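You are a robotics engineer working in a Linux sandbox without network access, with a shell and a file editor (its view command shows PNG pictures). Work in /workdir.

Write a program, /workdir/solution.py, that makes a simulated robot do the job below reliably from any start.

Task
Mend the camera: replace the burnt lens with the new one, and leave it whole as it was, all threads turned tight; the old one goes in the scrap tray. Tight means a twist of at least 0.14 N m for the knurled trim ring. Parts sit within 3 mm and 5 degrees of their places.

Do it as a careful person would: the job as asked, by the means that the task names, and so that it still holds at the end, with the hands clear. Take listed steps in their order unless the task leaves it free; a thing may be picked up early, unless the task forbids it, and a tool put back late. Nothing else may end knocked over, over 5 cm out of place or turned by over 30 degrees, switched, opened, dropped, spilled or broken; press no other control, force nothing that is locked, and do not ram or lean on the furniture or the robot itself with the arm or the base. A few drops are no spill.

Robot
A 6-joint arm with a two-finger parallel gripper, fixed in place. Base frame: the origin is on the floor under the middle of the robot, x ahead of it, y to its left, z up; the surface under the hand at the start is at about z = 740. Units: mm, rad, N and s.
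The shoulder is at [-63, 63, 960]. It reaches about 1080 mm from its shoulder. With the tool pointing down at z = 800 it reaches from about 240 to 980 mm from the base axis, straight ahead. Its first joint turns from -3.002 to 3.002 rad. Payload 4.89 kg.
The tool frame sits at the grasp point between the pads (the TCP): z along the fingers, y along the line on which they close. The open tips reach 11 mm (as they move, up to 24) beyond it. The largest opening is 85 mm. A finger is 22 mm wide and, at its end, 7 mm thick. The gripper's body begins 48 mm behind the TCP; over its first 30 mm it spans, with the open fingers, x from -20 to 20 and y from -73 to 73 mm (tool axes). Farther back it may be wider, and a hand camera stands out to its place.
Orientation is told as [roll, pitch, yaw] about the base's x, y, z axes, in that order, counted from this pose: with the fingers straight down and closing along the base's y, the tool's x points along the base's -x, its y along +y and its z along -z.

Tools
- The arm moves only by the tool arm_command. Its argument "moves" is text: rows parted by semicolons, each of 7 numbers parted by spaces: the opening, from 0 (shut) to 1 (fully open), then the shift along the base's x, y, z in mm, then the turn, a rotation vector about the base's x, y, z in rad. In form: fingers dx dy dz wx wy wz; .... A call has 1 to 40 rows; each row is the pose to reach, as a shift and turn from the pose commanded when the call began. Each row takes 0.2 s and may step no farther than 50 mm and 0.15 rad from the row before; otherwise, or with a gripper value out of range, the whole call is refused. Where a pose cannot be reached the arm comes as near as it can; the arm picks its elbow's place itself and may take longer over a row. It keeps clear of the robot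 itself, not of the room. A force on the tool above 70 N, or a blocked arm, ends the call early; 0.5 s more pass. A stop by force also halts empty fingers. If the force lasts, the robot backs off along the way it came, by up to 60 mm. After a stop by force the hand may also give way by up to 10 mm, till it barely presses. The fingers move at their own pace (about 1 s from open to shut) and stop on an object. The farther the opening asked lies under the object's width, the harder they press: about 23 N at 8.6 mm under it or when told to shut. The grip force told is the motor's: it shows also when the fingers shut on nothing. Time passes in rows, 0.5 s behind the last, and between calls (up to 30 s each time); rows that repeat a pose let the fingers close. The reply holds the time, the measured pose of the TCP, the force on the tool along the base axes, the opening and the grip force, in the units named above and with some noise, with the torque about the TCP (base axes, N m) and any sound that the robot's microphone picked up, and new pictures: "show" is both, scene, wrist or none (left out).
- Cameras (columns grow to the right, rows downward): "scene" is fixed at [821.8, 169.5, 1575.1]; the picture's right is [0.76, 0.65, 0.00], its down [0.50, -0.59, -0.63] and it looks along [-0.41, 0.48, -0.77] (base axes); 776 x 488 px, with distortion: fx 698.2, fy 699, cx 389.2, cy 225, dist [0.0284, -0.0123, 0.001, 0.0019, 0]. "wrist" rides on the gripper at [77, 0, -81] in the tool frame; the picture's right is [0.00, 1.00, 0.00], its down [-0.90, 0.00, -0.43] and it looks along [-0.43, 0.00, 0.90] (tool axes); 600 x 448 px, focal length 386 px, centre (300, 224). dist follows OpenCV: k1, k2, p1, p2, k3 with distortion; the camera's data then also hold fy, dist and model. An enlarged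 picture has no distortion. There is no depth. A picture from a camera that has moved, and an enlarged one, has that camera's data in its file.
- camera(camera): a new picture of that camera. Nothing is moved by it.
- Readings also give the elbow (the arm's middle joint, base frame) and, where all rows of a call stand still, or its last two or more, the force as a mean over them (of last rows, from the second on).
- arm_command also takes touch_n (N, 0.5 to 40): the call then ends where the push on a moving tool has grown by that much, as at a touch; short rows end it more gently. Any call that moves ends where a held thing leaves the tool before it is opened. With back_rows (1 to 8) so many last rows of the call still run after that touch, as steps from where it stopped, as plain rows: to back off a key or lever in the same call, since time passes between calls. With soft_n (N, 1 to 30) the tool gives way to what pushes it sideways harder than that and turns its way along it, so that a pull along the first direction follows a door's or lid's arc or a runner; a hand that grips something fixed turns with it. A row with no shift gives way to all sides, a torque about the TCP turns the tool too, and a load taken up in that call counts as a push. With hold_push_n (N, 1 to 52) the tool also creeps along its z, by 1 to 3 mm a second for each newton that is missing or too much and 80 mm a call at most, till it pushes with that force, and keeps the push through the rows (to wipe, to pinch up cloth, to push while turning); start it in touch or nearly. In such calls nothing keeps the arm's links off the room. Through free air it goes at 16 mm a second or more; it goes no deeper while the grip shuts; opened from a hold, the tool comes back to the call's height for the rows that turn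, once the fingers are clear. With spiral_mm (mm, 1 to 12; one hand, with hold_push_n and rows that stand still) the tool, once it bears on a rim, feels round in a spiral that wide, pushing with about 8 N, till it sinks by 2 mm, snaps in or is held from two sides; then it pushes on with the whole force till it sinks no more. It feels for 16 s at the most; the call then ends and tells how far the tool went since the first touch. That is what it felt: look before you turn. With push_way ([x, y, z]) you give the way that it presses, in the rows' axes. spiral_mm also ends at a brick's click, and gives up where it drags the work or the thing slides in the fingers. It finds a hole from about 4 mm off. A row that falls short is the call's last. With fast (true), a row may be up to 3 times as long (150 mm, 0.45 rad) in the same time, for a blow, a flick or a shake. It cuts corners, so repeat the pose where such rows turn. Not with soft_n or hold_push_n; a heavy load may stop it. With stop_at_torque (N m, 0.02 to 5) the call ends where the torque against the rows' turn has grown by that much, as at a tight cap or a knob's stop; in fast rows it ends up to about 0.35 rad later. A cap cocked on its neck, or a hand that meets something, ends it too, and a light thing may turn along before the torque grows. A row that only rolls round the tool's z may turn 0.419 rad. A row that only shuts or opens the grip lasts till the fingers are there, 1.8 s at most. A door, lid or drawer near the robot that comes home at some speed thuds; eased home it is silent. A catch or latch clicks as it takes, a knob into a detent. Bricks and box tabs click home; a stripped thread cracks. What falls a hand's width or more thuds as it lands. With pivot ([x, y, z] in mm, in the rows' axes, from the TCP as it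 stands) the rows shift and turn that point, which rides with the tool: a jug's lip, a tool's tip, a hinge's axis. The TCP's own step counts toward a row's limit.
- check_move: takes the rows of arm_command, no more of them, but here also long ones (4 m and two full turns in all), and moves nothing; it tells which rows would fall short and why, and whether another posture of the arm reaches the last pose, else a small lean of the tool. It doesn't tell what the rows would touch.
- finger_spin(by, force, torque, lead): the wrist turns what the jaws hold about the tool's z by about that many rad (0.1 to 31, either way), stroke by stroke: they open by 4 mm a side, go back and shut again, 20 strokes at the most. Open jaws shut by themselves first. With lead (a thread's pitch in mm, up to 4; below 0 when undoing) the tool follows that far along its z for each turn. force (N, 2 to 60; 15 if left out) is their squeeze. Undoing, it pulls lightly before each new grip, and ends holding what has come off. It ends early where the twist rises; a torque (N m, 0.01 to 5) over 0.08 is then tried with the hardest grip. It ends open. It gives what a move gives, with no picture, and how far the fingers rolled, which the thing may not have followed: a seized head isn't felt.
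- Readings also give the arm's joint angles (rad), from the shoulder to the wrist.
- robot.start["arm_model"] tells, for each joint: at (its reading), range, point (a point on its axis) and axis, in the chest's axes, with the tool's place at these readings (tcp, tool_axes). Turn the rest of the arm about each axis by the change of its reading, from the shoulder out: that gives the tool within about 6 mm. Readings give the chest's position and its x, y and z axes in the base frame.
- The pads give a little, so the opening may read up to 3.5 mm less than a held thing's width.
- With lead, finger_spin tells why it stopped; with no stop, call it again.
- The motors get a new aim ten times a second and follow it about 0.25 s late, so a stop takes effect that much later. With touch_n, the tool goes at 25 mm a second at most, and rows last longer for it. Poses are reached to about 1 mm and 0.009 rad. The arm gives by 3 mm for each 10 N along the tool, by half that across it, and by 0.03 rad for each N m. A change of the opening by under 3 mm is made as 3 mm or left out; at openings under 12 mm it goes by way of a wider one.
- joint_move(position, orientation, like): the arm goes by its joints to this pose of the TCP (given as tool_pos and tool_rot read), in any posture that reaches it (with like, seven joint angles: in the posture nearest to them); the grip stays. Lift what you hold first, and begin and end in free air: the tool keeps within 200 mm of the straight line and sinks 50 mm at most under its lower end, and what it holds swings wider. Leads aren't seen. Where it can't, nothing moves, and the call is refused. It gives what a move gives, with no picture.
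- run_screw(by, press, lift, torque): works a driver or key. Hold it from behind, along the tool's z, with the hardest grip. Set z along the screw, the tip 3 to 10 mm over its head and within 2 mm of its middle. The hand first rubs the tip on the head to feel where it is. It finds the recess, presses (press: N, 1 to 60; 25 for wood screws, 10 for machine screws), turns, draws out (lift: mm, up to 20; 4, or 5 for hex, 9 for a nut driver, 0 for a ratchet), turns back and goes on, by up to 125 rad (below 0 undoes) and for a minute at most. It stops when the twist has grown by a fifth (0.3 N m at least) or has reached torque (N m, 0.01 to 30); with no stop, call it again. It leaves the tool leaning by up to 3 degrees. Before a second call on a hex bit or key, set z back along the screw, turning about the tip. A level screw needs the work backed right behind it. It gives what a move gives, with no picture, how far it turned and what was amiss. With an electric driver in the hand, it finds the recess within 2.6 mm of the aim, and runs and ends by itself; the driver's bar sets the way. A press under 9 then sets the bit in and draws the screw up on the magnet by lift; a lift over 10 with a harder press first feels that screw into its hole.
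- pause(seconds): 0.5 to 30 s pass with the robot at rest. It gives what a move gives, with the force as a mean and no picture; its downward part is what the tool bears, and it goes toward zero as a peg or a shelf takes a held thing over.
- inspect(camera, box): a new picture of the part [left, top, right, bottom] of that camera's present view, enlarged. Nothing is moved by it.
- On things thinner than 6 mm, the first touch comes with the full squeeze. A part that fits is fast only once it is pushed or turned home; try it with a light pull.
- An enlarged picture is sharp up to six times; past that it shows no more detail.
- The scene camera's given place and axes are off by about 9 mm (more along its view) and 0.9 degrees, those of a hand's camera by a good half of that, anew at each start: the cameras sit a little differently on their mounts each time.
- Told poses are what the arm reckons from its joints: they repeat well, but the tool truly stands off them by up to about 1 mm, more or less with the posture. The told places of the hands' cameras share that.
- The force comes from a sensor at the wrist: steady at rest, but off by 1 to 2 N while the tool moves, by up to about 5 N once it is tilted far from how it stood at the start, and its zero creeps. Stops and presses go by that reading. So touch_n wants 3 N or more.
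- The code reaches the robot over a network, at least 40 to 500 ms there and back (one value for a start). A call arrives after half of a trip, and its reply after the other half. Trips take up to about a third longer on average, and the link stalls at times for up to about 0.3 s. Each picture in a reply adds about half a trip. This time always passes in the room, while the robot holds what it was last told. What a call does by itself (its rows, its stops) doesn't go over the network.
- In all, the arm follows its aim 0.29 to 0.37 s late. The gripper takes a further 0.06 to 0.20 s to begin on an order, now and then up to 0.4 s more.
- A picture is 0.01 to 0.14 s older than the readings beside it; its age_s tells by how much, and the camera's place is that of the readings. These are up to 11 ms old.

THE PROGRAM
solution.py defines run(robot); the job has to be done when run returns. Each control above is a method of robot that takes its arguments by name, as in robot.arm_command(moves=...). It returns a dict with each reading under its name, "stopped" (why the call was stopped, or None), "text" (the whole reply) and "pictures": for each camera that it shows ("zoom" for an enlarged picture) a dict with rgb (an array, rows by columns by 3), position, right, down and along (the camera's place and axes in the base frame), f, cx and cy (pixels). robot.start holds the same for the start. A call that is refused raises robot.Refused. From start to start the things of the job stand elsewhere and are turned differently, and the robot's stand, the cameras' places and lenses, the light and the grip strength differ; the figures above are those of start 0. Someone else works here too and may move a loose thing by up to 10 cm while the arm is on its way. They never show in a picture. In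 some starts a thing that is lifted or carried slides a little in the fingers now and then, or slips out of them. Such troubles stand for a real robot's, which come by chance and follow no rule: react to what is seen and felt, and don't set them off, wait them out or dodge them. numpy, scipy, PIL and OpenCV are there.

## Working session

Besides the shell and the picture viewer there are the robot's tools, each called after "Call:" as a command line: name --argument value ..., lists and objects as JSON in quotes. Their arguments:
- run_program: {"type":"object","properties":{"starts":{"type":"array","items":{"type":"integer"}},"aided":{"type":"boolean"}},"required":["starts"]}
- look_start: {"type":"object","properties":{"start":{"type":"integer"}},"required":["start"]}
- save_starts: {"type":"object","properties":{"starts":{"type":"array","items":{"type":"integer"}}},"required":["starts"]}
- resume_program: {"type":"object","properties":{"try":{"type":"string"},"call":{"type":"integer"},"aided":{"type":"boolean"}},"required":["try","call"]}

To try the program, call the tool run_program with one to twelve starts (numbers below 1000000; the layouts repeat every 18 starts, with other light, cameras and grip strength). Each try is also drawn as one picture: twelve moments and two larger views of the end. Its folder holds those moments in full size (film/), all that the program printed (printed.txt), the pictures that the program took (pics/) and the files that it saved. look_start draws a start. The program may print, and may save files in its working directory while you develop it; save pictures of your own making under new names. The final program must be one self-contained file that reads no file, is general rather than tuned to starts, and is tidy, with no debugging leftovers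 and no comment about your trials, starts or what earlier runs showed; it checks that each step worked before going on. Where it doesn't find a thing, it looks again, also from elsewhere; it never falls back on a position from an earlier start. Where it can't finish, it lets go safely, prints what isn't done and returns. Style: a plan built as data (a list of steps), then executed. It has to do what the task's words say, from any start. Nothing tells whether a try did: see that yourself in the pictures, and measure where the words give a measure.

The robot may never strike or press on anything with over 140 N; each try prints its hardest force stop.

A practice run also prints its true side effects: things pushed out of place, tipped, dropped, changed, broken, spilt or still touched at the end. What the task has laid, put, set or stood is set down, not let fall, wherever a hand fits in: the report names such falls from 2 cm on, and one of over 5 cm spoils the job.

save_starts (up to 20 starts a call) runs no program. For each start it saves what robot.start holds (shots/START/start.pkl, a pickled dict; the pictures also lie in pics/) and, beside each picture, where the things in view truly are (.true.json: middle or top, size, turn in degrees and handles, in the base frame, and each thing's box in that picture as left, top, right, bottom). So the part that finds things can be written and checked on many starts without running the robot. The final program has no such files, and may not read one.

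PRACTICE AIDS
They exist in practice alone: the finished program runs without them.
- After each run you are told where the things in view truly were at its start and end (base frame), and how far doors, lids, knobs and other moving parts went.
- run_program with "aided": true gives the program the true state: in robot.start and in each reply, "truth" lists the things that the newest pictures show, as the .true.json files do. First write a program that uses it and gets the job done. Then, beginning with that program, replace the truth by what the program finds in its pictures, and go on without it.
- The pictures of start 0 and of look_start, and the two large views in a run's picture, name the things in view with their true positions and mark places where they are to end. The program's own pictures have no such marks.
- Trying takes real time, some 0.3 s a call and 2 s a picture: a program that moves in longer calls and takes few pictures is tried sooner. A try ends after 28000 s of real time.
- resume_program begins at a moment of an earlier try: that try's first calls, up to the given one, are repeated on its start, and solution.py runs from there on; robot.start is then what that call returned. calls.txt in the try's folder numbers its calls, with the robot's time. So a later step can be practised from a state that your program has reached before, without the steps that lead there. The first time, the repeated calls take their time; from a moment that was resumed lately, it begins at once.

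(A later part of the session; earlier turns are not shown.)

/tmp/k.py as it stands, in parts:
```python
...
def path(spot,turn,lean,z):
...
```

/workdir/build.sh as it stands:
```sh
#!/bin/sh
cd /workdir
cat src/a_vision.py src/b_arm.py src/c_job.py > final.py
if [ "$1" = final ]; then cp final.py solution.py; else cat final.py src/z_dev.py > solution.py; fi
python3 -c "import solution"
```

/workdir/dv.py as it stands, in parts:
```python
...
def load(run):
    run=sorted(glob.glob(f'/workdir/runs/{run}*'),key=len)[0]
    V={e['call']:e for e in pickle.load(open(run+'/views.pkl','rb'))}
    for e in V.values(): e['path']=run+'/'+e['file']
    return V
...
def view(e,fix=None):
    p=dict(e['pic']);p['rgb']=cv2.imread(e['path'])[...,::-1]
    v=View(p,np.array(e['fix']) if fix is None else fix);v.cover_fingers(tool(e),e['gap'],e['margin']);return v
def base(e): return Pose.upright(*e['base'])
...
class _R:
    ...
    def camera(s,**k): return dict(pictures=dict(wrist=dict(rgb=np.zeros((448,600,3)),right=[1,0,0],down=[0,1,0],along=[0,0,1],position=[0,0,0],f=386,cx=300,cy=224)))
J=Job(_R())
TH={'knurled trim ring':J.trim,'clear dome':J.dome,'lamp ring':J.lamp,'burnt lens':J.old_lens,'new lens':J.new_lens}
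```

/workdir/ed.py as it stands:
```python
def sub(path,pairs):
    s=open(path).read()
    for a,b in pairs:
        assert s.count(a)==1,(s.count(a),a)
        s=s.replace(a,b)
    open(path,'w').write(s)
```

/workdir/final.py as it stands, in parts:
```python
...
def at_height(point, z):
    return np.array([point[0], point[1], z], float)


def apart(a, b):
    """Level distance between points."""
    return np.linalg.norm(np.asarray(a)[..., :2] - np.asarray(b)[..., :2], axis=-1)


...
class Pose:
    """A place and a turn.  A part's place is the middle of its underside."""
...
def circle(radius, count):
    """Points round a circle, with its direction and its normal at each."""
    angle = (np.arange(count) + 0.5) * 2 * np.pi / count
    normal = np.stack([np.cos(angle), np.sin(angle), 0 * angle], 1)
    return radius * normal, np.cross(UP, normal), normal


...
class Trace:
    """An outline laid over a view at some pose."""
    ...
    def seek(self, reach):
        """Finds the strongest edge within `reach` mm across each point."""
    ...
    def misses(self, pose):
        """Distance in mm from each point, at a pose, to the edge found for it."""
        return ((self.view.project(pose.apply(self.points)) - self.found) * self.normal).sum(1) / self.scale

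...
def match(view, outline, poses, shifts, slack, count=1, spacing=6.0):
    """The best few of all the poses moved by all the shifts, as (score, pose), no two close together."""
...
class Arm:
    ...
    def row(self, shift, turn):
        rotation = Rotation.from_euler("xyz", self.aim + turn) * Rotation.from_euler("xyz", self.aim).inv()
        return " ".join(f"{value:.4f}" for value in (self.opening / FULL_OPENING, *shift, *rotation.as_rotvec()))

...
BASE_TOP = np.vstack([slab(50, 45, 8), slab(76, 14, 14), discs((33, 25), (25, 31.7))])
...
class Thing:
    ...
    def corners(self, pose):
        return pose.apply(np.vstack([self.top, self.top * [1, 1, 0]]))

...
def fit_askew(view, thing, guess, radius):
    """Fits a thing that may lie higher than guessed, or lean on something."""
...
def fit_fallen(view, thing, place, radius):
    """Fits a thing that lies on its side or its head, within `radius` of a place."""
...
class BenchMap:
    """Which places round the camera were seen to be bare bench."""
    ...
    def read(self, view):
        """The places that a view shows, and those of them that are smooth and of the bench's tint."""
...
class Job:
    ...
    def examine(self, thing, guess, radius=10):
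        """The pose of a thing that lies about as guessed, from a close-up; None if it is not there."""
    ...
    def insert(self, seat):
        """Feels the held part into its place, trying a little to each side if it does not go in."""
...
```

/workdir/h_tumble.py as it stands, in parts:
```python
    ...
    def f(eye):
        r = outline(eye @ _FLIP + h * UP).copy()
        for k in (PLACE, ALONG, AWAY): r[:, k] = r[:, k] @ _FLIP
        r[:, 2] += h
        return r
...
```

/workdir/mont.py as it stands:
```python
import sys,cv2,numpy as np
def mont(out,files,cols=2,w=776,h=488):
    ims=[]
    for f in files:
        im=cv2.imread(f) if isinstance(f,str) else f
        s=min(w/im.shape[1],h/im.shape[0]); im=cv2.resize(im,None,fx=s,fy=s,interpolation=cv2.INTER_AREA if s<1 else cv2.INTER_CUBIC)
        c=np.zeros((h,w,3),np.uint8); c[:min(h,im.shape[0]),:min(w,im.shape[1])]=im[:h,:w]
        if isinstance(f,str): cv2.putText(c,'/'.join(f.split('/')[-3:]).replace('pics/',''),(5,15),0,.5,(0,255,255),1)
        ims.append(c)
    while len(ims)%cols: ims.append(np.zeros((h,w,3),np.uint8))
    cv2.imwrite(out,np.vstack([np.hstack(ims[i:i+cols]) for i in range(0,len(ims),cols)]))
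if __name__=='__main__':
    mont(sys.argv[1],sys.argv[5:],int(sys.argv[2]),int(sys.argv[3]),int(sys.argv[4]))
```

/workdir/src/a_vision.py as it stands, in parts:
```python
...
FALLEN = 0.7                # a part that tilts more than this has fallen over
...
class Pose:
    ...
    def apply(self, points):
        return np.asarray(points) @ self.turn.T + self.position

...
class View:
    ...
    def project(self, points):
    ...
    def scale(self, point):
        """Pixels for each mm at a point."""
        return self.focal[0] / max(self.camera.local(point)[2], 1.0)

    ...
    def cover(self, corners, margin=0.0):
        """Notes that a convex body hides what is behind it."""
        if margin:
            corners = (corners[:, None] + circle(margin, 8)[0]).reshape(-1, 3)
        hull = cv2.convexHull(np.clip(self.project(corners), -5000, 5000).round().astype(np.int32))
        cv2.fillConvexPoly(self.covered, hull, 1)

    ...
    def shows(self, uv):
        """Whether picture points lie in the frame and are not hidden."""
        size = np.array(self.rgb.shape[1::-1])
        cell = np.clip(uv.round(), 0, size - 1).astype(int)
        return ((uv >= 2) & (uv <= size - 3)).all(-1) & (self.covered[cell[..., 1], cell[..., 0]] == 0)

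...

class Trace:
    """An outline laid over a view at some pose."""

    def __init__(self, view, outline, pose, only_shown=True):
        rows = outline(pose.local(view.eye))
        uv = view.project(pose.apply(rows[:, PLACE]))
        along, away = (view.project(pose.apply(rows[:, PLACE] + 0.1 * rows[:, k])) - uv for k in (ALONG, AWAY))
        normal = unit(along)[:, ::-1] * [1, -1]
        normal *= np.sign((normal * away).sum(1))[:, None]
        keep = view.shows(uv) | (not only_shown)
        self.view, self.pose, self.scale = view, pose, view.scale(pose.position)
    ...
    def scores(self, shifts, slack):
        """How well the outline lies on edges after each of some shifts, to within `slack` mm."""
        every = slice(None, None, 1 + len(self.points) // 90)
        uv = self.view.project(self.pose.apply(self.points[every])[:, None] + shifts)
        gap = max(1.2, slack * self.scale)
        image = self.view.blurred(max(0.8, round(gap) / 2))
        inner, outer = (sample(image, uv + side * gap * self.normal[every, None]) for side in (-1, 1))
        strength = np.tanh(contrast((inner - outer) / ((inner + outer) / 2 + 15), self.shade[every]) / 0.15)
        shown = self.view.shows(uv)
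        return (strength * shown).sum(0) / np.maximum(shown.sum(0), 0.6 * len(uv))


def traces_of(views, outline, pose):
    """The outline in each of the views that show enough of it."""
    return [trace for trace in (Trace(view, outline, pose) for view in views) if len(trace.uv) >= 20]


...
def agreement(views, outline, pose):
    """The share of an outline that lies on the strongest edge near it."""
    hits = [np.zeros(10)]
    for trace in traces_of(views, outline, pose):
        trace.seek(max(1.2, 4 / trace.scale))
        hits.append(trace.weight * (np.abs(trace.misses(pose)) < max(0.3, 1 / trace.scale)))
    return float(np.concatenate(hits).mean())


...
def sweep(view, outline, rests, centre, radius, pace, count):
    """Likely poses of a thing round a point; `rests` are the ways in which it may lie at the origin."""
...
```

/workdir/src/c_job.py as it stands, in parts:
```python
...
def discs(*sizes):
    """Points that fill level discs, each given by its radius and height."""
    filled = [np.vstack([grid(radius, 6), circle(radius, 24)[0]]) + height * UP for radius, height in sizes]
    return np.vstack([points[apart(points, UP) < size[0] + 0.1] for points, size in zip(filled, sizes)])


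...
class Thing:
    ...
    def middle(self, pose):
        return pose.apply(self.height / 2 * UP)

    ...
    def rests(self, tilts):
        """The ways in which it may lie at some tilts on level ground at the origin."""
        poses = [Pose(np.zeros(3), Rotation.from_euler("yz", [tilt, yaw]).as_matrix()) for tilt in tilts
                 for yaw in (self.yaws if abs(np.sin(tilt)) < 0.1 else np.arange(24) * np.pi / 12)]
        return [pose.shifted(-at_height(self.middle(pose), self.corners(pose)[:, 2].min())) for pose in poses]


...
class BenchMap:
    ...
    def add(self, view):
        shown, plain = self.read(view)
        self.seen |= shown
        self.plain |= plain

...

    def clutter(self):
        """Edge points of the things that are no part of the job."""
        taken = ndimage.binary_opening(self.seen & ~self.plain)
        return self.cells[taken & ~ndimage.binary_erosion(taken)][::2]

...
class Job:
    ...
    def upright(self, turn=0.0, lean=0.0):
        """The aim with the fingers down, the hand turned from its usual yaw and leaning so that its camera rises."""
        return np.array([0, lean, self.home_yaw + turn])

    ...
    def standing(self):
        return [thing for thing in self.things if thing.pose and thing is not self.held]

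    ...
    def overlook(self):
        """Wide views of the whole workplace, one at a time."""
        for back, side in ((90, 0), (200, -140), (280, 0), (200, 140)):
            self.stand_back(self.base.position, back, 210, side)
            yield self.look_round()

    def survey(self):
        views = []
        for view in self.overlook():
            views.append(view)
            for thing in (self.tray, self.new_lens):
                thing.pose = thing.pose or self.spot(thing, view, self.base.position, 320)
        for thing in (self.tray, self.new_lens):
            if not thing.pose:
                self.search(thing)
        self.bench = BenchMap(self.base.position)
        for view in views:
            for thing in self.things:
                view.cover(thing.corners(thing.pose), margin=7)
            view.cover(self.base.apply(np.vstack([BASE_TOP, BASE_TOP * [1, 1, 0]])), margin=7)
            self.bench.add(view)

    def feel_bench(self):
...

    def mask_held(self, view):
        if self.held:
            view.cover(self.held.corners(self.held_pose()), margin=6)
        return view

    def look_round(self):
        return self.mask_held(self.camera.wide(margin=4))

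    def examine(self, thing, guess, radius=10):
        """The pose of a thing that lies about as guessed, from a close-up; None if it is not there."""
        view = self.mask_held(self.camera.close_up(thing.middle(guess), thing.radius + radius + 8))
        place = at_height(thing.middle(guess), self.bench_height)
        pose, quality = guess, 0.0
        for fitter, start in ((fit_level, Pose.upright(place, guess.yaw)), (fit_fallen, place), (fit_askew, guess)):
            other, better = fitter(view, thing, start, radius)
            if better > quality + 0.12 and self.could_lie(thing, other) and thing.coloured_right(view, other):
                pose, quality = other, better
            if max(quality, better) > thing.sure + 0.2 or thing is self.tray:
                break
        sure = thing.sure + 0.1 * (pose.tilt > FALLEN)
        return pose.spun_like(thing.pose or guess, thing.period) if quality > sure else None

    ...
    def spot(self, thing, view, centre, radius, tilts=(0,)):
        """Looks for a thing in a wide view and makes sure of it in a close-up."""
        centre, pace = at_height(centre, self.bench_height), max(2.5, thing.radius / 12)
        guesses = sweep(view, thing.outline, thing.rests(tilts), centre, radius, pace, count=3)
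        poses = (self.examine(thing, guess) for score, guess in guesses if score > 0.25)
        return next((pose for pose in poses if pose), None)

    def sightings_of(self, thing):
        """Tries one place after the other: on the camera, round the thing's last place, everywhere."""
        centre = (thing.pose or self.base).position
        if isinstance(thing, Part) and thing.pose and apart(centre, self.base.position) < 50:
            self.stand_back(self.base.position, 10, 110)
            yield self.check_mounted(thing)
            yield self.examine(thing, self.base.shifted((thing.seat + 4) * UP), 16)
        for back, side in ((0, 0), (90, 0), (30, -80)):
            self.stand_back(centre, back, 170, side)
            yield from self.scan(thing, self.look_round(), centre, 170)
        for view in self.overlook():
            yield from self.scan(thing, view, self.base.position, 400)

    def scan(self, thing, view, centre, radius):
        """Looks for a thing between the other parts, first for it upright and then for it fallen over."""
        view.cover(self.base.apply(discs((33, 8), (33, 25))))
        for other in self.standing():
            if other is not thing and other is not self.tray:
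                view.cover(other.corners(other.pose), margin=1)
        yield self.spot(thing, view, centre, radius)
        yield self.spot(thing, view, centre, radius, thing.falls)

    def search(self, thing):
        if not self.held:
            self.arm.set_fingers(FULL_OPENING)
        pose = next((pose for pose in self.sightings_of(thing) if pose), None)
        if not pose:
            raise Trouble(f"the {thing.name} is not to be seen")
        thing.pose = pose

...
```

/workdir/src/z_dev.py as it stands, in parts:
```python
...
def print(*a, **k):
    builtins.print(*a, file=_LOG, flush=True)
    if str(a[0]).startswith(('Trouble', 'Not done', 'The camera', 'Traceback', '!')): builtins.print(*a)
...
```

View /workdir/m.png

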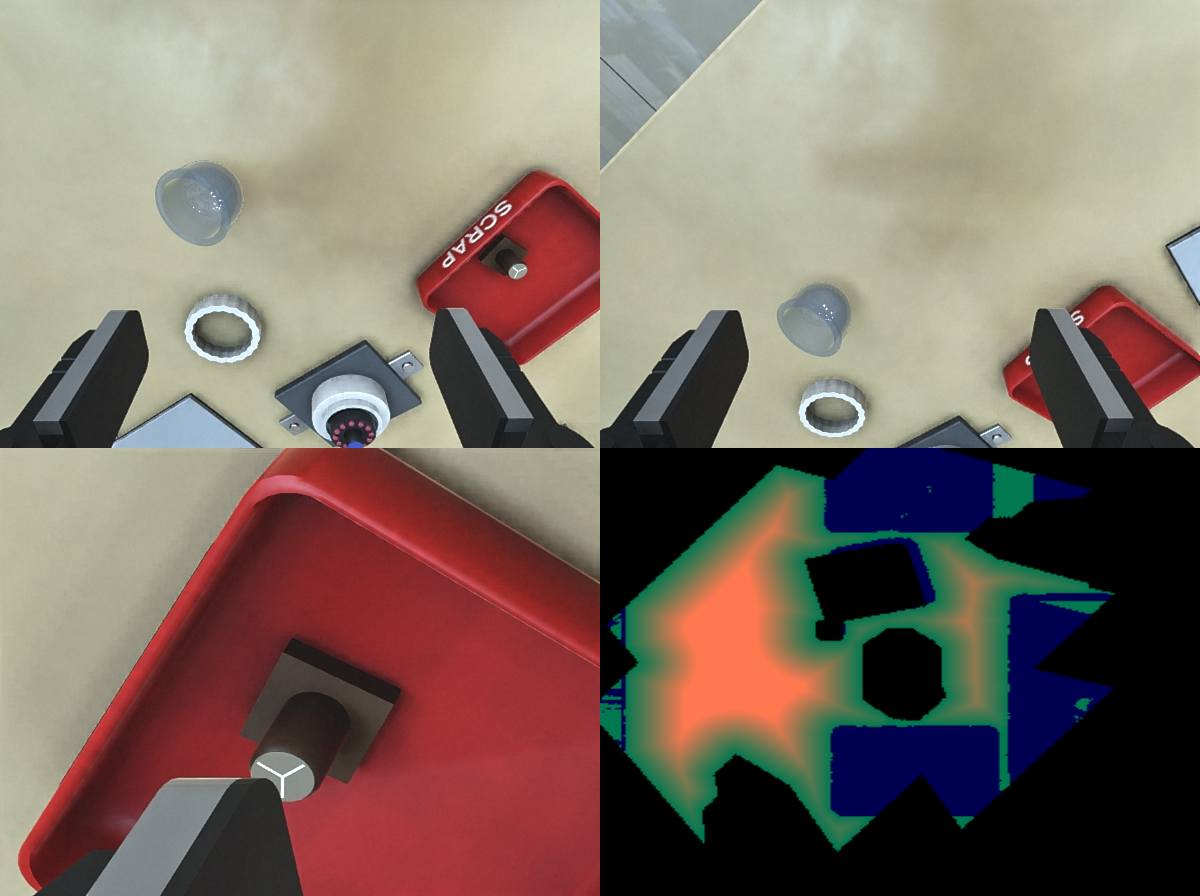

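```bash
cd /workdir && cat > t_fp.py <<'EOF'
import sys,time,re; sys.path.insert(0,'/workdir')
from dv import *
def weakest(view, outline, pose):
    trace = Trace(view, outline, pose)
    if len(trace.uv) < 20: return 0
    trace.seek(max(1.2, 4 / trace.scale))
    hits = trace.weight * (np.abs(trace.misses(pose)) < max(0.3, 1 / trace.scale))
    share = (trace.normal @ circle(1.0, 12)[0][:6, :2].T) ** 4
    return float((hits @ share / (share.sum(0) + 2)).min())
N={'dome':'clear dome','trim ring':'knurled trim ring'}
for run in ('037_start56','037_start58','037_start59','036_start54'):
    V=load(run)
    for l in open(f'runs/{run}/log.txt'):
        m=re.match(r'\s+examine@(\d+) ([a-z ]+) <(\S+) (\S+) (\S+) y(\S+) t(\S+)> q (.*?\])  TRUE \[(\S+), (\S+)\]',l)
        if not m or float(m[7])<40 or m[2]=='scrap tray': continue
        c=int(m[1]); th=TH[N.get(m[2],m[2])]; e=V[c]; v=view(e); b=base(e)
        pos=np.array([float(m[i]) for i in (3,4,5)]); ok=apart(pos,[float(m[9]),float(m[10])])<40
        if not ok and c%3: continue
        # look at the middle of the picture
        ray=v.camera.turn@np.array([*((np.array(v.rgb.shape[1::-1])/2-v.centre)/v.focal),1])
        place=v.eye+ray*(b.position[2]+th.height/2-v.eye[2])/ray[2]; place[2]=b.position[2]
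        if ok: place=at_height([float(m[9]),float(m[10])],b.position[2])
        p,q=fit_fallen(v,th,place,10); p2,q2=fit_askew(v,th,p,10)
        print(run,c,m[2],'TRUE ' if ok else 'false',m[8],'| F %.2f w %.2f t%.0f low %.0f | A %.2f w %.2f t%.0f low %.0f'%(q,weakest(v,th.outline,p),np.degrees(p.tilt),th.corners(p)[:,2].min()-b.position[2],q2,weakest(v,th.outline,p2),np.degrees(p2.tilt),th.corners(p2)[:,2].min()-b.position[2]),flush=True)
EOF
python3 t_fp.py
```

```text
037_start56 134 burnt lens TRUE  [0.24, 'F0.83'] | F 0.83 w 0.70 t108 low -0 | A 0.83 w 0.70 t108 low 1
037_start56 138 burnt lens TRUE  [0.31, 'F0.70', 0.73] | F 0.69 w 0.52 t107 low -0 | A 0.73 w 0.58 t105 low 0
037_start56 236 new lens TRUE  [0.2, 'F0.86'] | F 0.86 w 0.86 t179 low -1 | A 0.87 w 0.88 t160 low -4
037_start56 240 new lens TRUE  [0.39, 'F0.82'] | F 0.82 w 0.82 t180 low -1 | A 0.82 w 0.80 t179 low -2
037_start56 257 new lens TRUE  [0.29, 'F0.83'] | F 0.89 w 0.83 t108 low 0 | A 0.87 w 0.78 t108 low 1
037_start56 261 new lens TRUE  [0.23, 'F0.68', 0.72] | F 0.72 w 0.57 t105 low 0 | A 0.73 w 0.56 t105 low -0
037_start56 394 dome TRUE  [0.18, 'F0.77'] | F 0.81 w 0.78 t137 low 0 | A 0.81 w 0.78 t137 low 0
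037_start56 400 dome TRUE  [0.27, 'F0.40', 0.7] | F 0.64 w 0.61 t137 low -0 | A 0.71 w 0.70 t137 low -0
037_start56 468 trim ring TRUE  [0.55, 'F0.93'] | F 0.55 w 0.53 t180 low 0 | A 0.55 w 0.52 t180 low 0
037_start56 501 trim ring TRUE  [0.19, 'F0.45', 0.86] | F 0.38 w 0.32 t89 low 0 | A 0.86 w 0.74 t90 low 0
037_start56 553 trim ring TRUE  [0.64, 'F0.92'] | F 0.92 w 0.92 t180 low 0 | A 0.92 w 0.92 t180 low 0
037_start56 559 trim ring TRUE  [0.62, 'F0.94'] | F 0.94 w 0.94 t180 low 0 | A 0.94 w 0.94 t180 low 0
037_start56 591 trim ring TRUE  [0.19, 'F0.87'] | F 0.87 w 0.73 t90 low 0 | A 0.87 w 0.73 t90 low 0
037_start58 131 burnt lens TRUE  [0.32, 'F0.89'] | F 0.89 w 0.91 t108 low -0 | A 0.89 w 0.87 t108 low 1
037_start58 135 burnt lens TRUE  [0.26, 'F0.80'] | F 0.80 w 0.76 t105 low 1 | A 0.83 w 0.83 t105 low 1
037_start58 333 lamp ring false [0.17, 'F0.23', 0.68] | F 0.26 w 0.21 t92 low -0 | A 0.37 w 0.19 t114 low 22
037_start59 327 dome false [0.08, 'F0.32', 0.57] | F 0.34 w 0.31 t135 low 0 | A 0.32 w 0.23 t130 low 1
037_start59 354 dome false [0.11, 'F0.38', 0.57] | F 0.38 w 0.32 t115 low 0 | A 0.59 w 0.35 t99 low 2
037_start59 378 dome false [0.14, 'F0.68'] | F 0.57 w 0.14 t95 low -0 | A 0.72 w 0.28 t95 low 10
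037_start59 390 dome false [0.06, 'F0.56', 0.57] | F 0.55 w 0.08 t96 low -1 | A 0.57 w 0.15 t96 low 25
037_start59 408 dome false [0.15, 'F0.66'] | F 0.67 w 0.18 t136 low 0 | A 0.65 w 0.11 t136 low 13
037_start59 435 dome false [0.09, 'F0.31', 0.6] | F 0.29 w 0.25 t137 low -0 | A 0.35 w 0.14 t127 low -3
037_start59 465 dome false [0.06, 'F0.60', 0.8] | F 0.42 w 0.16 t95 low -1 | A 0.76 w 0.16 t93 low 14
037_start59 534 dome false [0.07, 'F0.56', 0.71] | F 0.22 w 0.16 t96 low -1 | A 0.47 w 0.08 t87 low 14
037_start59 546 dome false [0.09, 'F0.58', 0.51] | F 0.34 w 0.15 t116 low -0 | A 0.47 w 0.11 t114 low 22
037_start59 606 dome false [0.08, 'F0.58', 0.7] | F 0.23 w 0.07 t94 low -1 | A 0.31 w 0.09 t91 low 12
037_start59 636 dome false [0.04, 'F0.62', 0.79] | F 0.25 w 0.20 t96 low -1 | A 0.74 w 0.20 t84 low 26
037_start59 693 dome false [0.11, 'F0.73'] | F 0.74 w 0.10 t118 low 0 | A 0.76 w 0.11 t118 low -0
037_start59 702 dome false [0.12, 'F0.27', 0.59] | F 0.27 w 0.18 t137 low 0 | A 0.31 w 0.24 t137 low 29
037_start59 711 dome false [0.11, 'F0.27', 0.59] | F 0.30 w 0.21 t137 low 0 | A 0.39 w 0.18 t127 low 25
037_start59 738 dome false [0.04, 'F0.71'] | F 0.27 w 0.24 t97 low -0 | A 0.79 w 0.14 t85 low 27
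037_start59 780 dome false [0.12, 'F0.38', 0.64] | F 0.35 w 0.14 t117 low -0 | A 0.59 w 0.06 t114 low 16
037_start59 792 dome false [0.08, 'F0.61', 0.63] | F 0.61 w 0.16 t95 low -1 | A 0.62 w 0.17 t95 low 17
037_start59 810 dome false [0.15, 'F0.66'] | F 0.66 w 0.21 t136 low 0 | A 0.67 w 0.16 t136 low 6
036_start54 136 burnt lens TRUE  [0.38, 0.45] | F 0.71 w 0.60 t104 low -1 | A 0.81 w 0.79 t104 low -3
036_start54 140 burnt lens TRUE  [0.21] | F 0.88 w 0.90 t107 low -1 | A 0.88 w 0.91 t107 low -1
036_start54 293 lamp ring TRUE  [0.16, 0.6] | F 0.40 w 0.33 t89 low -0 | A 0.64 w 0.48 t89 low -6
036_start54 299 lamp ring TRUE  [0.21] | F 0.94 w 0.96 t90 low -0 | A 0.94 w 0.96 t90 low -0
036_start54 305 lamp ring TRUE  [0.19] | F 0.89 w 0.93 t90 low 0 | A 0.90 w 0.93 t90 low 0
036_start54 311 lamp ring TRUE  [0.23] | F 0.95 w 0.96 t90 low -0 | A 0.95 w 0.96 t90 low -0
036_start54 397 dome TRUE  [0.15] | F 0.76 w 0.69 t180 low 1 | A 0.77 w 0.70 t180 low 1
036_start54 403 dome TRUE  [0.11] | F 0.77 w 0.71 t180 low 0 | A 0.77 w 0.71 t180 low 0
036_start54 440 dome TRUE  [0.34] | F 0.76 w 0.76 t159 low 0 | A 0.76 w 0.76 t159 low 0
036_start54 444 dome TRUE  [0.09] | F 0.83 w 0.74 t159 low -0 | A 0.84 w 0.79 t159 low -1
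036_start54 495 dome TRUE  [0.12] | F 0.91 w 0.92 t157 low 1 | A 0.91 w 0.91 t155 low 1
036_start54 501 dome TRUE  [0.21] | F 0.90 w 0.89 t160 low -0 | A 0.90 w 0.88 t160 low -0
036_start54 537 dome TRUE  [0.27] | F 0.79 w 0.74 t159 low 0 | A 0.80 w 0.74 t159 low 0
036_start54 548 dome TRUE  [0.24] | F 0.80 w 0.75 t159 low 0 | A 0.80 w 0.75 t159 low 0
036_start54 559 dome TRUE  [0.25] | F 0.80 w 0.74 t159 low 0 | A 0.80 w 0.74 t159 low 0
036_start54 570 dome TRUE  [0.26] | F 0.79 w 0.73 t159 low 0 | A 0.80 w 0.74 t159 low 0
036_start54 580 dome TRUE  [0.26] | F 0.79 w 0.73 t159 low 0 | A 0.79 w 0.73 t159 low 0
036_start54 590 dome TRUE  [0.26] | F 0.80 w 0.73 t159 low 0 | A 0.79 w 0.72 t159 low 0
036_start54 604 dome TRUE  [0.24] | F 0.80 w 0.74 t159 low 0 | A 0.79 w 0.73 t159 low 0
036_start54 615 dome TRUE  [0.25] | F 0.79 w 0.72 t159 low 0 | A 0.80 w 0.74 t159 low 0
036_start54 626 dome TRUE  [0.25] | F 0.80 w 0.73 t159 low 0 | A 0.80 w 0.74 t159 low 0
036_start54 637 dome TRUE  [0.26] | F 0.79 w 0.75 t159 low -0 | A 0.80 w 0.75 t159 low 0
036_start54 648 dome TRUE  [0.26] | F 0.79 w 0.72 t159 low 0 | A 0.79 w 0.72 t159 low 0
036_start54 659 dome TRUE  [0.24] | F 0.80 w 0.74 t159 low 0 | A 0.80 w 0.74 t159 low 0
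036_start54 673 dome TRUE  [0.24] | F 0.79 w 0.73 t159 low 0 | A 0.79 w 0.73 t159 low 0
036_start54 684 dome TRUE  [0.28] | F 0.80 w 0.73 t159 low 0 | A 0.78 w 0.72 t159 low 0
036_start54 695 dome TRUE  [0.23] | F 0.80 w 0.73 t159 low 0 | A 0.80 w 0.73 t159 low 0
036_start54 706 dome TRUE  [0.27] | F 0.79 w 0.74 t159 low 0 | A 0.80 w 0.74 t159 low 0
036_start54 717 dome TRUE  [0.28] | F 0.79 w 0.73 t159 low -0 | A 0.79 w 0.73 t159 low 0
036_start54 728 dome TRUE  [0.24] | F 0.79 w 0.72 t159 low -0 | A 0.79 w 0.73 t159 low 0
036_start54 742 dome TRUE  [0.25] | F 0.80 w 0.74 t159 low 0 | A 0.80 w 0.75 t159 low 0
036_start54 753 dome TRUE  [0.25] | F 0.79 w 0.71 t159 low 0 | A 0.79 w 0.72 t159 low 0
036_start54 764 dome TRUE  [0.3] | F 0.80 w 0.75 t159 low 0 | A 0.80 w 0.75 t159 low 0
036_start54 775 dome TRUE  [0.26] | F 0.80 w 0.75 t159 low -0 | A 0.79 w 0.74 t159 low -0
036_start54 786 dome TRUE  [0.26] | F 0.79 w 0.72 t159 low 0 | A 0.79 w 0.72 t159 low 0
036_start54 797 dome TRUE  [0.25] | F 0.79 w 0.73 t159 low -0 | A 0.80 w 0.74 t159 low -0
```

```bash
cd /workdir && cat ed.py && python3 - <<'EOF'
from ed import sub
sub('src/a_vision.py',[
('''class Trace:
    """An outline laid over a view at some pose."""
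''','''def emphases(normals, pose):
    """Rows of weights for an outline's points; a fit is as good as its worst row.

    The long straight edges of a thing on its side would fit in many places, so each direction gets a row.
    """
    if pose.tilt < FALLEN:
        return np.ones((1, len(normals)))
    return (circle(1.0, 12)[0][:6, :2] @ normals.T) ** 4


class Trace:
    """An outline laid over a view at some pose."""
'''),
('''        shown = self.view.shows(uv)
        return (strength * shown).sum(0) / np.maximum(shown.sum(0), 0.6 * len(uv))
''','''        shown, rows = self.view.shows(uv), emphases(self.normal[every], self.pose)
        return (rows @ (strength * shown) / np.maximum(rows @ shown, 0.6 * rows.sum(1, keepdims=True))).min(0)
'''),
('''    hits = [np.zeros(10)]
    for trace in traces_of(views, outline, pose):
        trace.seek(max(1.2, 4 / trace.scale))
        hits.append(trace.weight * (np.abs(trace.misses(pose)) < max(0.3, 1 / trace.scale)))
    return float(np.concatenate(hits).mean())
''','''    hits, normals = [np.zeros(10)], [circle(1.0, 10)[0][:, :2]]
    for trace in traces_of(views, outline, pose):
        trace.seek(max(1.2, 4 / trace.scale))
        hits.append(trace.weight * (np.abs(trace.misses(pose)) < max(0.3, 1 / trace.scale)))
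        normals.append(trace.normal)
    rows = emphases(np.vstack(normals), pose)
    return float((rows @ np.concatenate(hits) / rows.sum(1)).min())
'''),
])
sub('src/c_job.py',[
('''        sure = thing.sure + 0.1 * (pose.tilt > FALLEN)
''','''        sure = 0.45 if pose.tilt > FALLEN else thing.sure
''')])
EOF
./build.sh; cat > t_sw.py <<'EOF'
import sys,time,re; sys.path.insert(0,'/workdir')
from dv import *
for run,name,lo,hi in (('037_start59','clear dome',310,345),('037_start58','lamp ring',288,345),('037_start56','clear dome',388,394),('037_start56','new lens',228,257),('037_start56','burnt lens',128,134),('037_start58','burnt lens',125,131),('036_start54','clear dome',385,500),('036_start54','lamp ring',280,305)):
    V=load(run); th=TH[name]
    for c,e in V.items():
        if not lo<=c<=hi or e['pic']['f']>400 or e['held']: continue
        v=view(e); b=base(e); t=e['truth'][name]; tc=np.array(t['centre'])
        if not v.shows(v.project(tc)): print(run,c,'out of view',v.project(tc).round()); continue
        v.cover(b.apply(discs((33, 8), (33, 25))))
        t0=time.time()
        g=sweep(v,th.outline,th.rests(th.falls),b.position,480,max(2.5,th.radius/12),count=4)
        print(run,c,name,t['tilt'],v.project(tc).round(),'sc %.2f'%v.scale(tc),[(round(s,2),round(float(apart(th.middle(p),tc))),round(np.degrees(p.tilt))) for s,p in g],round(time.time()-t0,1),flush=True)
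EOF
python3 t_sw.py
```

```text
def sub(path,pairs):
    s=open(path).read()
    for a,b in pairs:
        assert s.count(a)==1,(s.count(a),a)
        s=s.replace(a,b)
    open(path,'w').write(s)
037_start59 314 clear dome 159 [209. 195.] sc 1.58 [(0.92, 97, 180), (0.79, 125, 97), (0.75, 186, 97), (0.75, 105, 138)] 62.7
037_start59 323 clear dome 159 [223. 311.] sc 1.36 [(0.89, 88, 180), (0.71, 114, 97), (0.69, 104, 138), (0.67, 115, 117)] 60.2
037_start59 339 out of view [-57. 195.]
037_start58 293 out of view [ 521. -211.]
037_start58 299 lamp ring 90 [477.  16.] sc 1.85 [(0.88, 1, 90), (0.55, 135, 90), (0.49, 306, 90), (0.49, 360, 180)] 18.3
037_start58 305 out of view [ 667. -124.]
037_start58 311 out of view [ 197. -812.]
037_start58 320 out of view [ 520. -338.]
037_start58 328 out of view [ 234. -123.]
037_start58 345 out of view [ -288. -1351.]
037_start56 393 clear dome 137 [344. 190.] sc 1.54 [(0.95, 99, 180), (0.8, 125, 97), (0.77, 104, 138), (0.67, 101, 117)] 59.2
037_start56 235 new lens 180 [308.  33.] sc 1.77 [(1.0, 2, 180), (0.7, 263, 105), (0.63, 268, 105), (0.62, 2, 105)] 15.9
037_start56 256 new lens 107 [304. 178.] sc 1.50 [(0.98, 1, 105), (0.44, 236, 105), (0.4, 129, 105), (0.39, 3, 180)] 16.1
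037_start56 133 burnt lens 106 [314. 111.] sc 1.61 [(0.9, 1, 105), (0.87, 200, 105), (0.85, 175, 180), (0.85, 2, 180)] 14.0
037_start58 130 burnt lens 106 [332. 100.] sc 1.65 [(0.89, 80, 180), (0.84, 1, 105), (0.82, 167, 180), (0.8, 3, 180)] 14.2
036_start54 396 clear dome 180 [355. 193.] sc 1.58 [(0.87, 68, 180), (0.78, 94, 97), (0.74, 83, 138), (0.73, 78, 97)] 58.1
036_start54 439 clear dome 159 [379. 172.] sc 1.60 [(0.84, 88, 180), (0.77, 91, 138), (0.68, 103, 97), (0.66, 94, 117)] 53.3
036_start54 493 clear dome 159 [361. 164.] sc 1.63 [(0.78, 97, 117), (0.75, 122, 117), (0.73, 86, 97), (0.72, 80, 138)] 59.1
036_start54 291 lamp ring 90 [275. 172.] sc 1.61 [(0.74, 1, 90), (0.5, 105, 90), (0.49, 118, 90), (0.48, 212, 90)] 19.2
```

```bash
cd /workdir && cat > t_blob.py <<'EOF'
import sys,time,re,os; sys.path.insert(0,'/workdir')
from dv import *
def bench_at(run,call):
    fs=sorted(int(f[5:-4]) for f in os.listdir(f'runs/{run}') if f.startswith('state'))
    st=pickle.load(open(f'runs/{run}/state%03d.pkl'%max(f for f in fs if f<=call),'rb'))
    c,seen,plain,tint=st['bench']; b=BenchMap(np.array(c)); b.tint=np.array(tint)
    b.seen,b.plain=(np.unpackbits(np.frombuffer(q,np.uint8))[:b.seen.size].reshape(b.seen.shape)>0 for q in (seen,plain))
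    return b,st
def newcomers(self,view):
    shown,plain=self.read(view)
    fresh=ndimage.binary_opening(shown&~plain&ndimage.binary_erosion(self.plain|~self.seen,iterations=2))
    labels,count=ndimage.label(fresh)
    spots=[self.cells[labels==k+1] for k in range(count)]
    return [(s.mean(0),len(s)) for s in sorted(spots,key=len,reverse=True)]
ims=[]
for run,name,lo,hi in (('037_start59','clear dome',310,345),('037_start58','lamp ring',288,345),('037_start56','clear dome',388,394),('037_start56','new lens',228,257),('037_start56','burnt lens',128,134),('037_start58','burnt lens',125,131),('036_start54','clear dome',385,500),('036_start54','lamp ring',280,305)):
    V=load(run); th=TH[name]
    for c,e in V.items():
        if not lo<=c<=hi or e['pic']['f']>400 or e['held']: continue
        v=view(e); b=base(e); t=e['truth'][name]; tc=np.array(t['centre'])
        bm,st=bench_at(run,c)
        v.cover(b.apply(np.vstack([BASE_TOP,BASE_TOP*[1,1,0]])),margin=3)
        for o in J.things:
            if o is not th: v.cover(o.corners(Pose(*st['things'][o.name][0])),margin=3)
        out=[]
        for p,n in newcomers(bm,v)[:6]:
            q=p+(v.eye-p)*th.height/2/(v.eye-p)[2]
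            out.append((n,round(float(apart(q,tc)))))
        print(run,c,name,t['tilt'],bool(v.shows(v.project(tc))),out,flush=True)
EOF
python3 t_blob.py
```

```text
037_start59 314 clear dome 159 True [(202, 4), (48, 286), (37, 30), (5, 37), (5, 36)]
037_start59 323 clear dome 159 True [(281, 5), (10, 194), (10, 36), (8, 166), (5, 110)]
037_start59 339 clear dome 159 False [(49, 362), (32, 268)]
037_start58 293 lamp ring 90 False [(10, 247)]
037_start58 299 lamp ring 90 True [(99, 6), (75, 112), (65, 229), (12, 137), (8, 71)]
037_start58 305 lamp ring 90 False [(12, 210), (12, 207), (9, 246), (8, 196), (8, 224)]
037_start58 311 lamp ring 90 False []
037_start58 320 lamp ring 90 False []
037_start58 328 lamp ring 90 False [(16, 353), (5, 372)]
037_start58 345 lamp ring 90 False [(402, 656), (10, 638), (5, 652)]
037_start56 393 clear dome 137 True [(127, 7), (29, 30), (16, 30), (12, 200), (11, 212), (8, 24)]
037_start56 235 new lens 180 True [(129, 1), (34, 118), (10, 191), (5, 93)]
037_start56 256 new lens 107 True [(151, 2), (88, 99), (50, 90), (14, 189), (5, 100), (5, 162)]
037_start56 133 burnt lens 106 True [(135, 2), (52, 94), (32, 329), (24, 239), (8, 119), (5, 114)]
037_start58 130 burnt lens 106 True [(132, 1)]
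036_start54 396 clear dome 180 True [(79, 13), (36, 5), (15, 25), (8, 40), (5, 30)]
036_start54 439 clear dome 159 True [(80, 7), (33, 33), (18, 8), (8, 32), (8, 29)]
036_start54 493 clear dome 159 True [(33, 5), (14, 21), (14, 28), (13, 122), (13, 21), (8, 17)]
036_start54 291 lamp ring 90 True [(144, 5)]
```

```bash
cd /workdir && python3 - <<'EOF'
from ed import sub
sub('src/c_job.py',[
('''    def clutter(self):
''','''    def newcomers(self, view):
        """Where a view shows something that was not there before, the largest first."""
        shown, plain = self.read(view)
        was_free = ndimage.binary_erosion(self.plain | ~self.seen, iterations=2)
        labels, count = ndimage.label(ndimage.binary_opening(shown & ~plain & was_free))
        patches = sorted((self.cells[labels == label + 1] for label in range(count)), key=len, reverse=True)
        return [patch.mean(0) for patch in patches if 15 < len(patch) < 900]

    def clutter(self):
'''),
('''                thing.pose = thing.pose or self.spot(thing, view, self.base.position, 320)
''','''                thing.pose = thing.pose or self.verify(thing, self.spot(thing, view, self.base.position, 320))
'''),
('''            for thing in self.things:
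                view.cover(thing.corners(thing.pose), margin=7)
            view.cover(self.base.apply(np.vstack([BASE_TOP, BASE_TOP * [1, 1, 0]])), margin=7)
            self.bench.add(view)
''','''            self.bench.add(self.mask(view, self.things, BASE_TOP, margin=7))
'''),
('''    def mask_held(self, view):
''','''    def mask(self, view, things, base_top, margin):
        for thing in things:
            view.cover(thing.corners(thing.pose), margin)
        view.cover(self.base.apply(np.vstack([base_top, base_top * [1, 1, 0]])), margin)
        return view

    def mask_held(self, view):
'''),
('''        """Looks for a thing in a wide view and makes sure of it in a close-up."""
        centre, pace = at_height(centre, self.bench_height), max(2.5, thing.radius / 12)
        guesses = sweep(view, thing.outline, thing.rests(tilts), centre, radius, pace, count=3)
        poses = (self.examine(thing, guess) for score, guess in guesses if score > 0.25)
        return next((pose for pose in poses if pose), None)
''','''        """The poses round a point at which a wide view may show a thing."""
        centre, pace = at_height(centre, self.bench_height), max(2.5, thing.radius / 12)
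        guesses = sweep(view, thing.outline, thing.rests(tilts), centre, radius, pace, count=3)
        return [guess for score, guess in guesses if score > 0.25]

    def verify(self, thing, guesses, radius=10):
        """The first pose of a thing that a close-up bears out; None if there is none."""
        return next(filter(None, (self.examine(thing, guess, radius) for guess in guesses)), None)
'''),
('''            yield from self.scan(thing, self.look_round(), centre, 170)
        for view in self.overlook():
            yield from self.scan(thing, view, self.base.position, 400)
''','''            yield self.scan(thing, self.look_round(), centre, 170)
        for view in self.overlook():
            yield self.scan(thing, view, self.base.position, 400)
'''),
('''        """Looks for a thing between the other parts, first for it upright and then for it fallen over."""
        view.cover(self.base.apply(discs((33, 8), (33, 25))))
        for other in self.standing():
            if other is not thing and other is not self.tray:
                view.cover(other.corners(other.pose), margin=1)
        yield self.spot(thing, view, centre, radius)
        yield self.spot(thing, view, centre, radius, thing.falls)
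''','''        """Looks for a thing between the others: standing, newly on the bench, fallen into the tray or onto the base."""
        others = [other for other in self.standing() if other is not thing]
        self.mask(view, [other for other in others if other is not self.tray], discs((33, 25)), margin=1)
        guesses = self.spot(thing, view, centre, radius)
        if self.bench and thing.falls:
            for pose in (self.tray.pose, self.base):
                guesses += self.spot(thing, view, pose.position, 50, thing.falls)
            for place in self.bench.newcomers(self.mask(view, others, BASE_TOP, margin=3))[2::-1]:
                parallax = (view.eye - place) * thing.height / 2 / (view.eye - place)[2]
                guesses.insert(0, Pose.upright(at_height(place + parallax, self.bench_height)))
        return self.verify(thing, guesses, radius=14)
'''),
('''        pose = next((pose for pose in self.sightings_of(thing) if pose), None)
''','''        pose = next(filter(None, self.sightings_of(thing)), None)
'''),
])
EOF
./build.sh && cat h_drop.py >> solution.py && python3 -c "import solution" && echo ok
```

```text
ok
```

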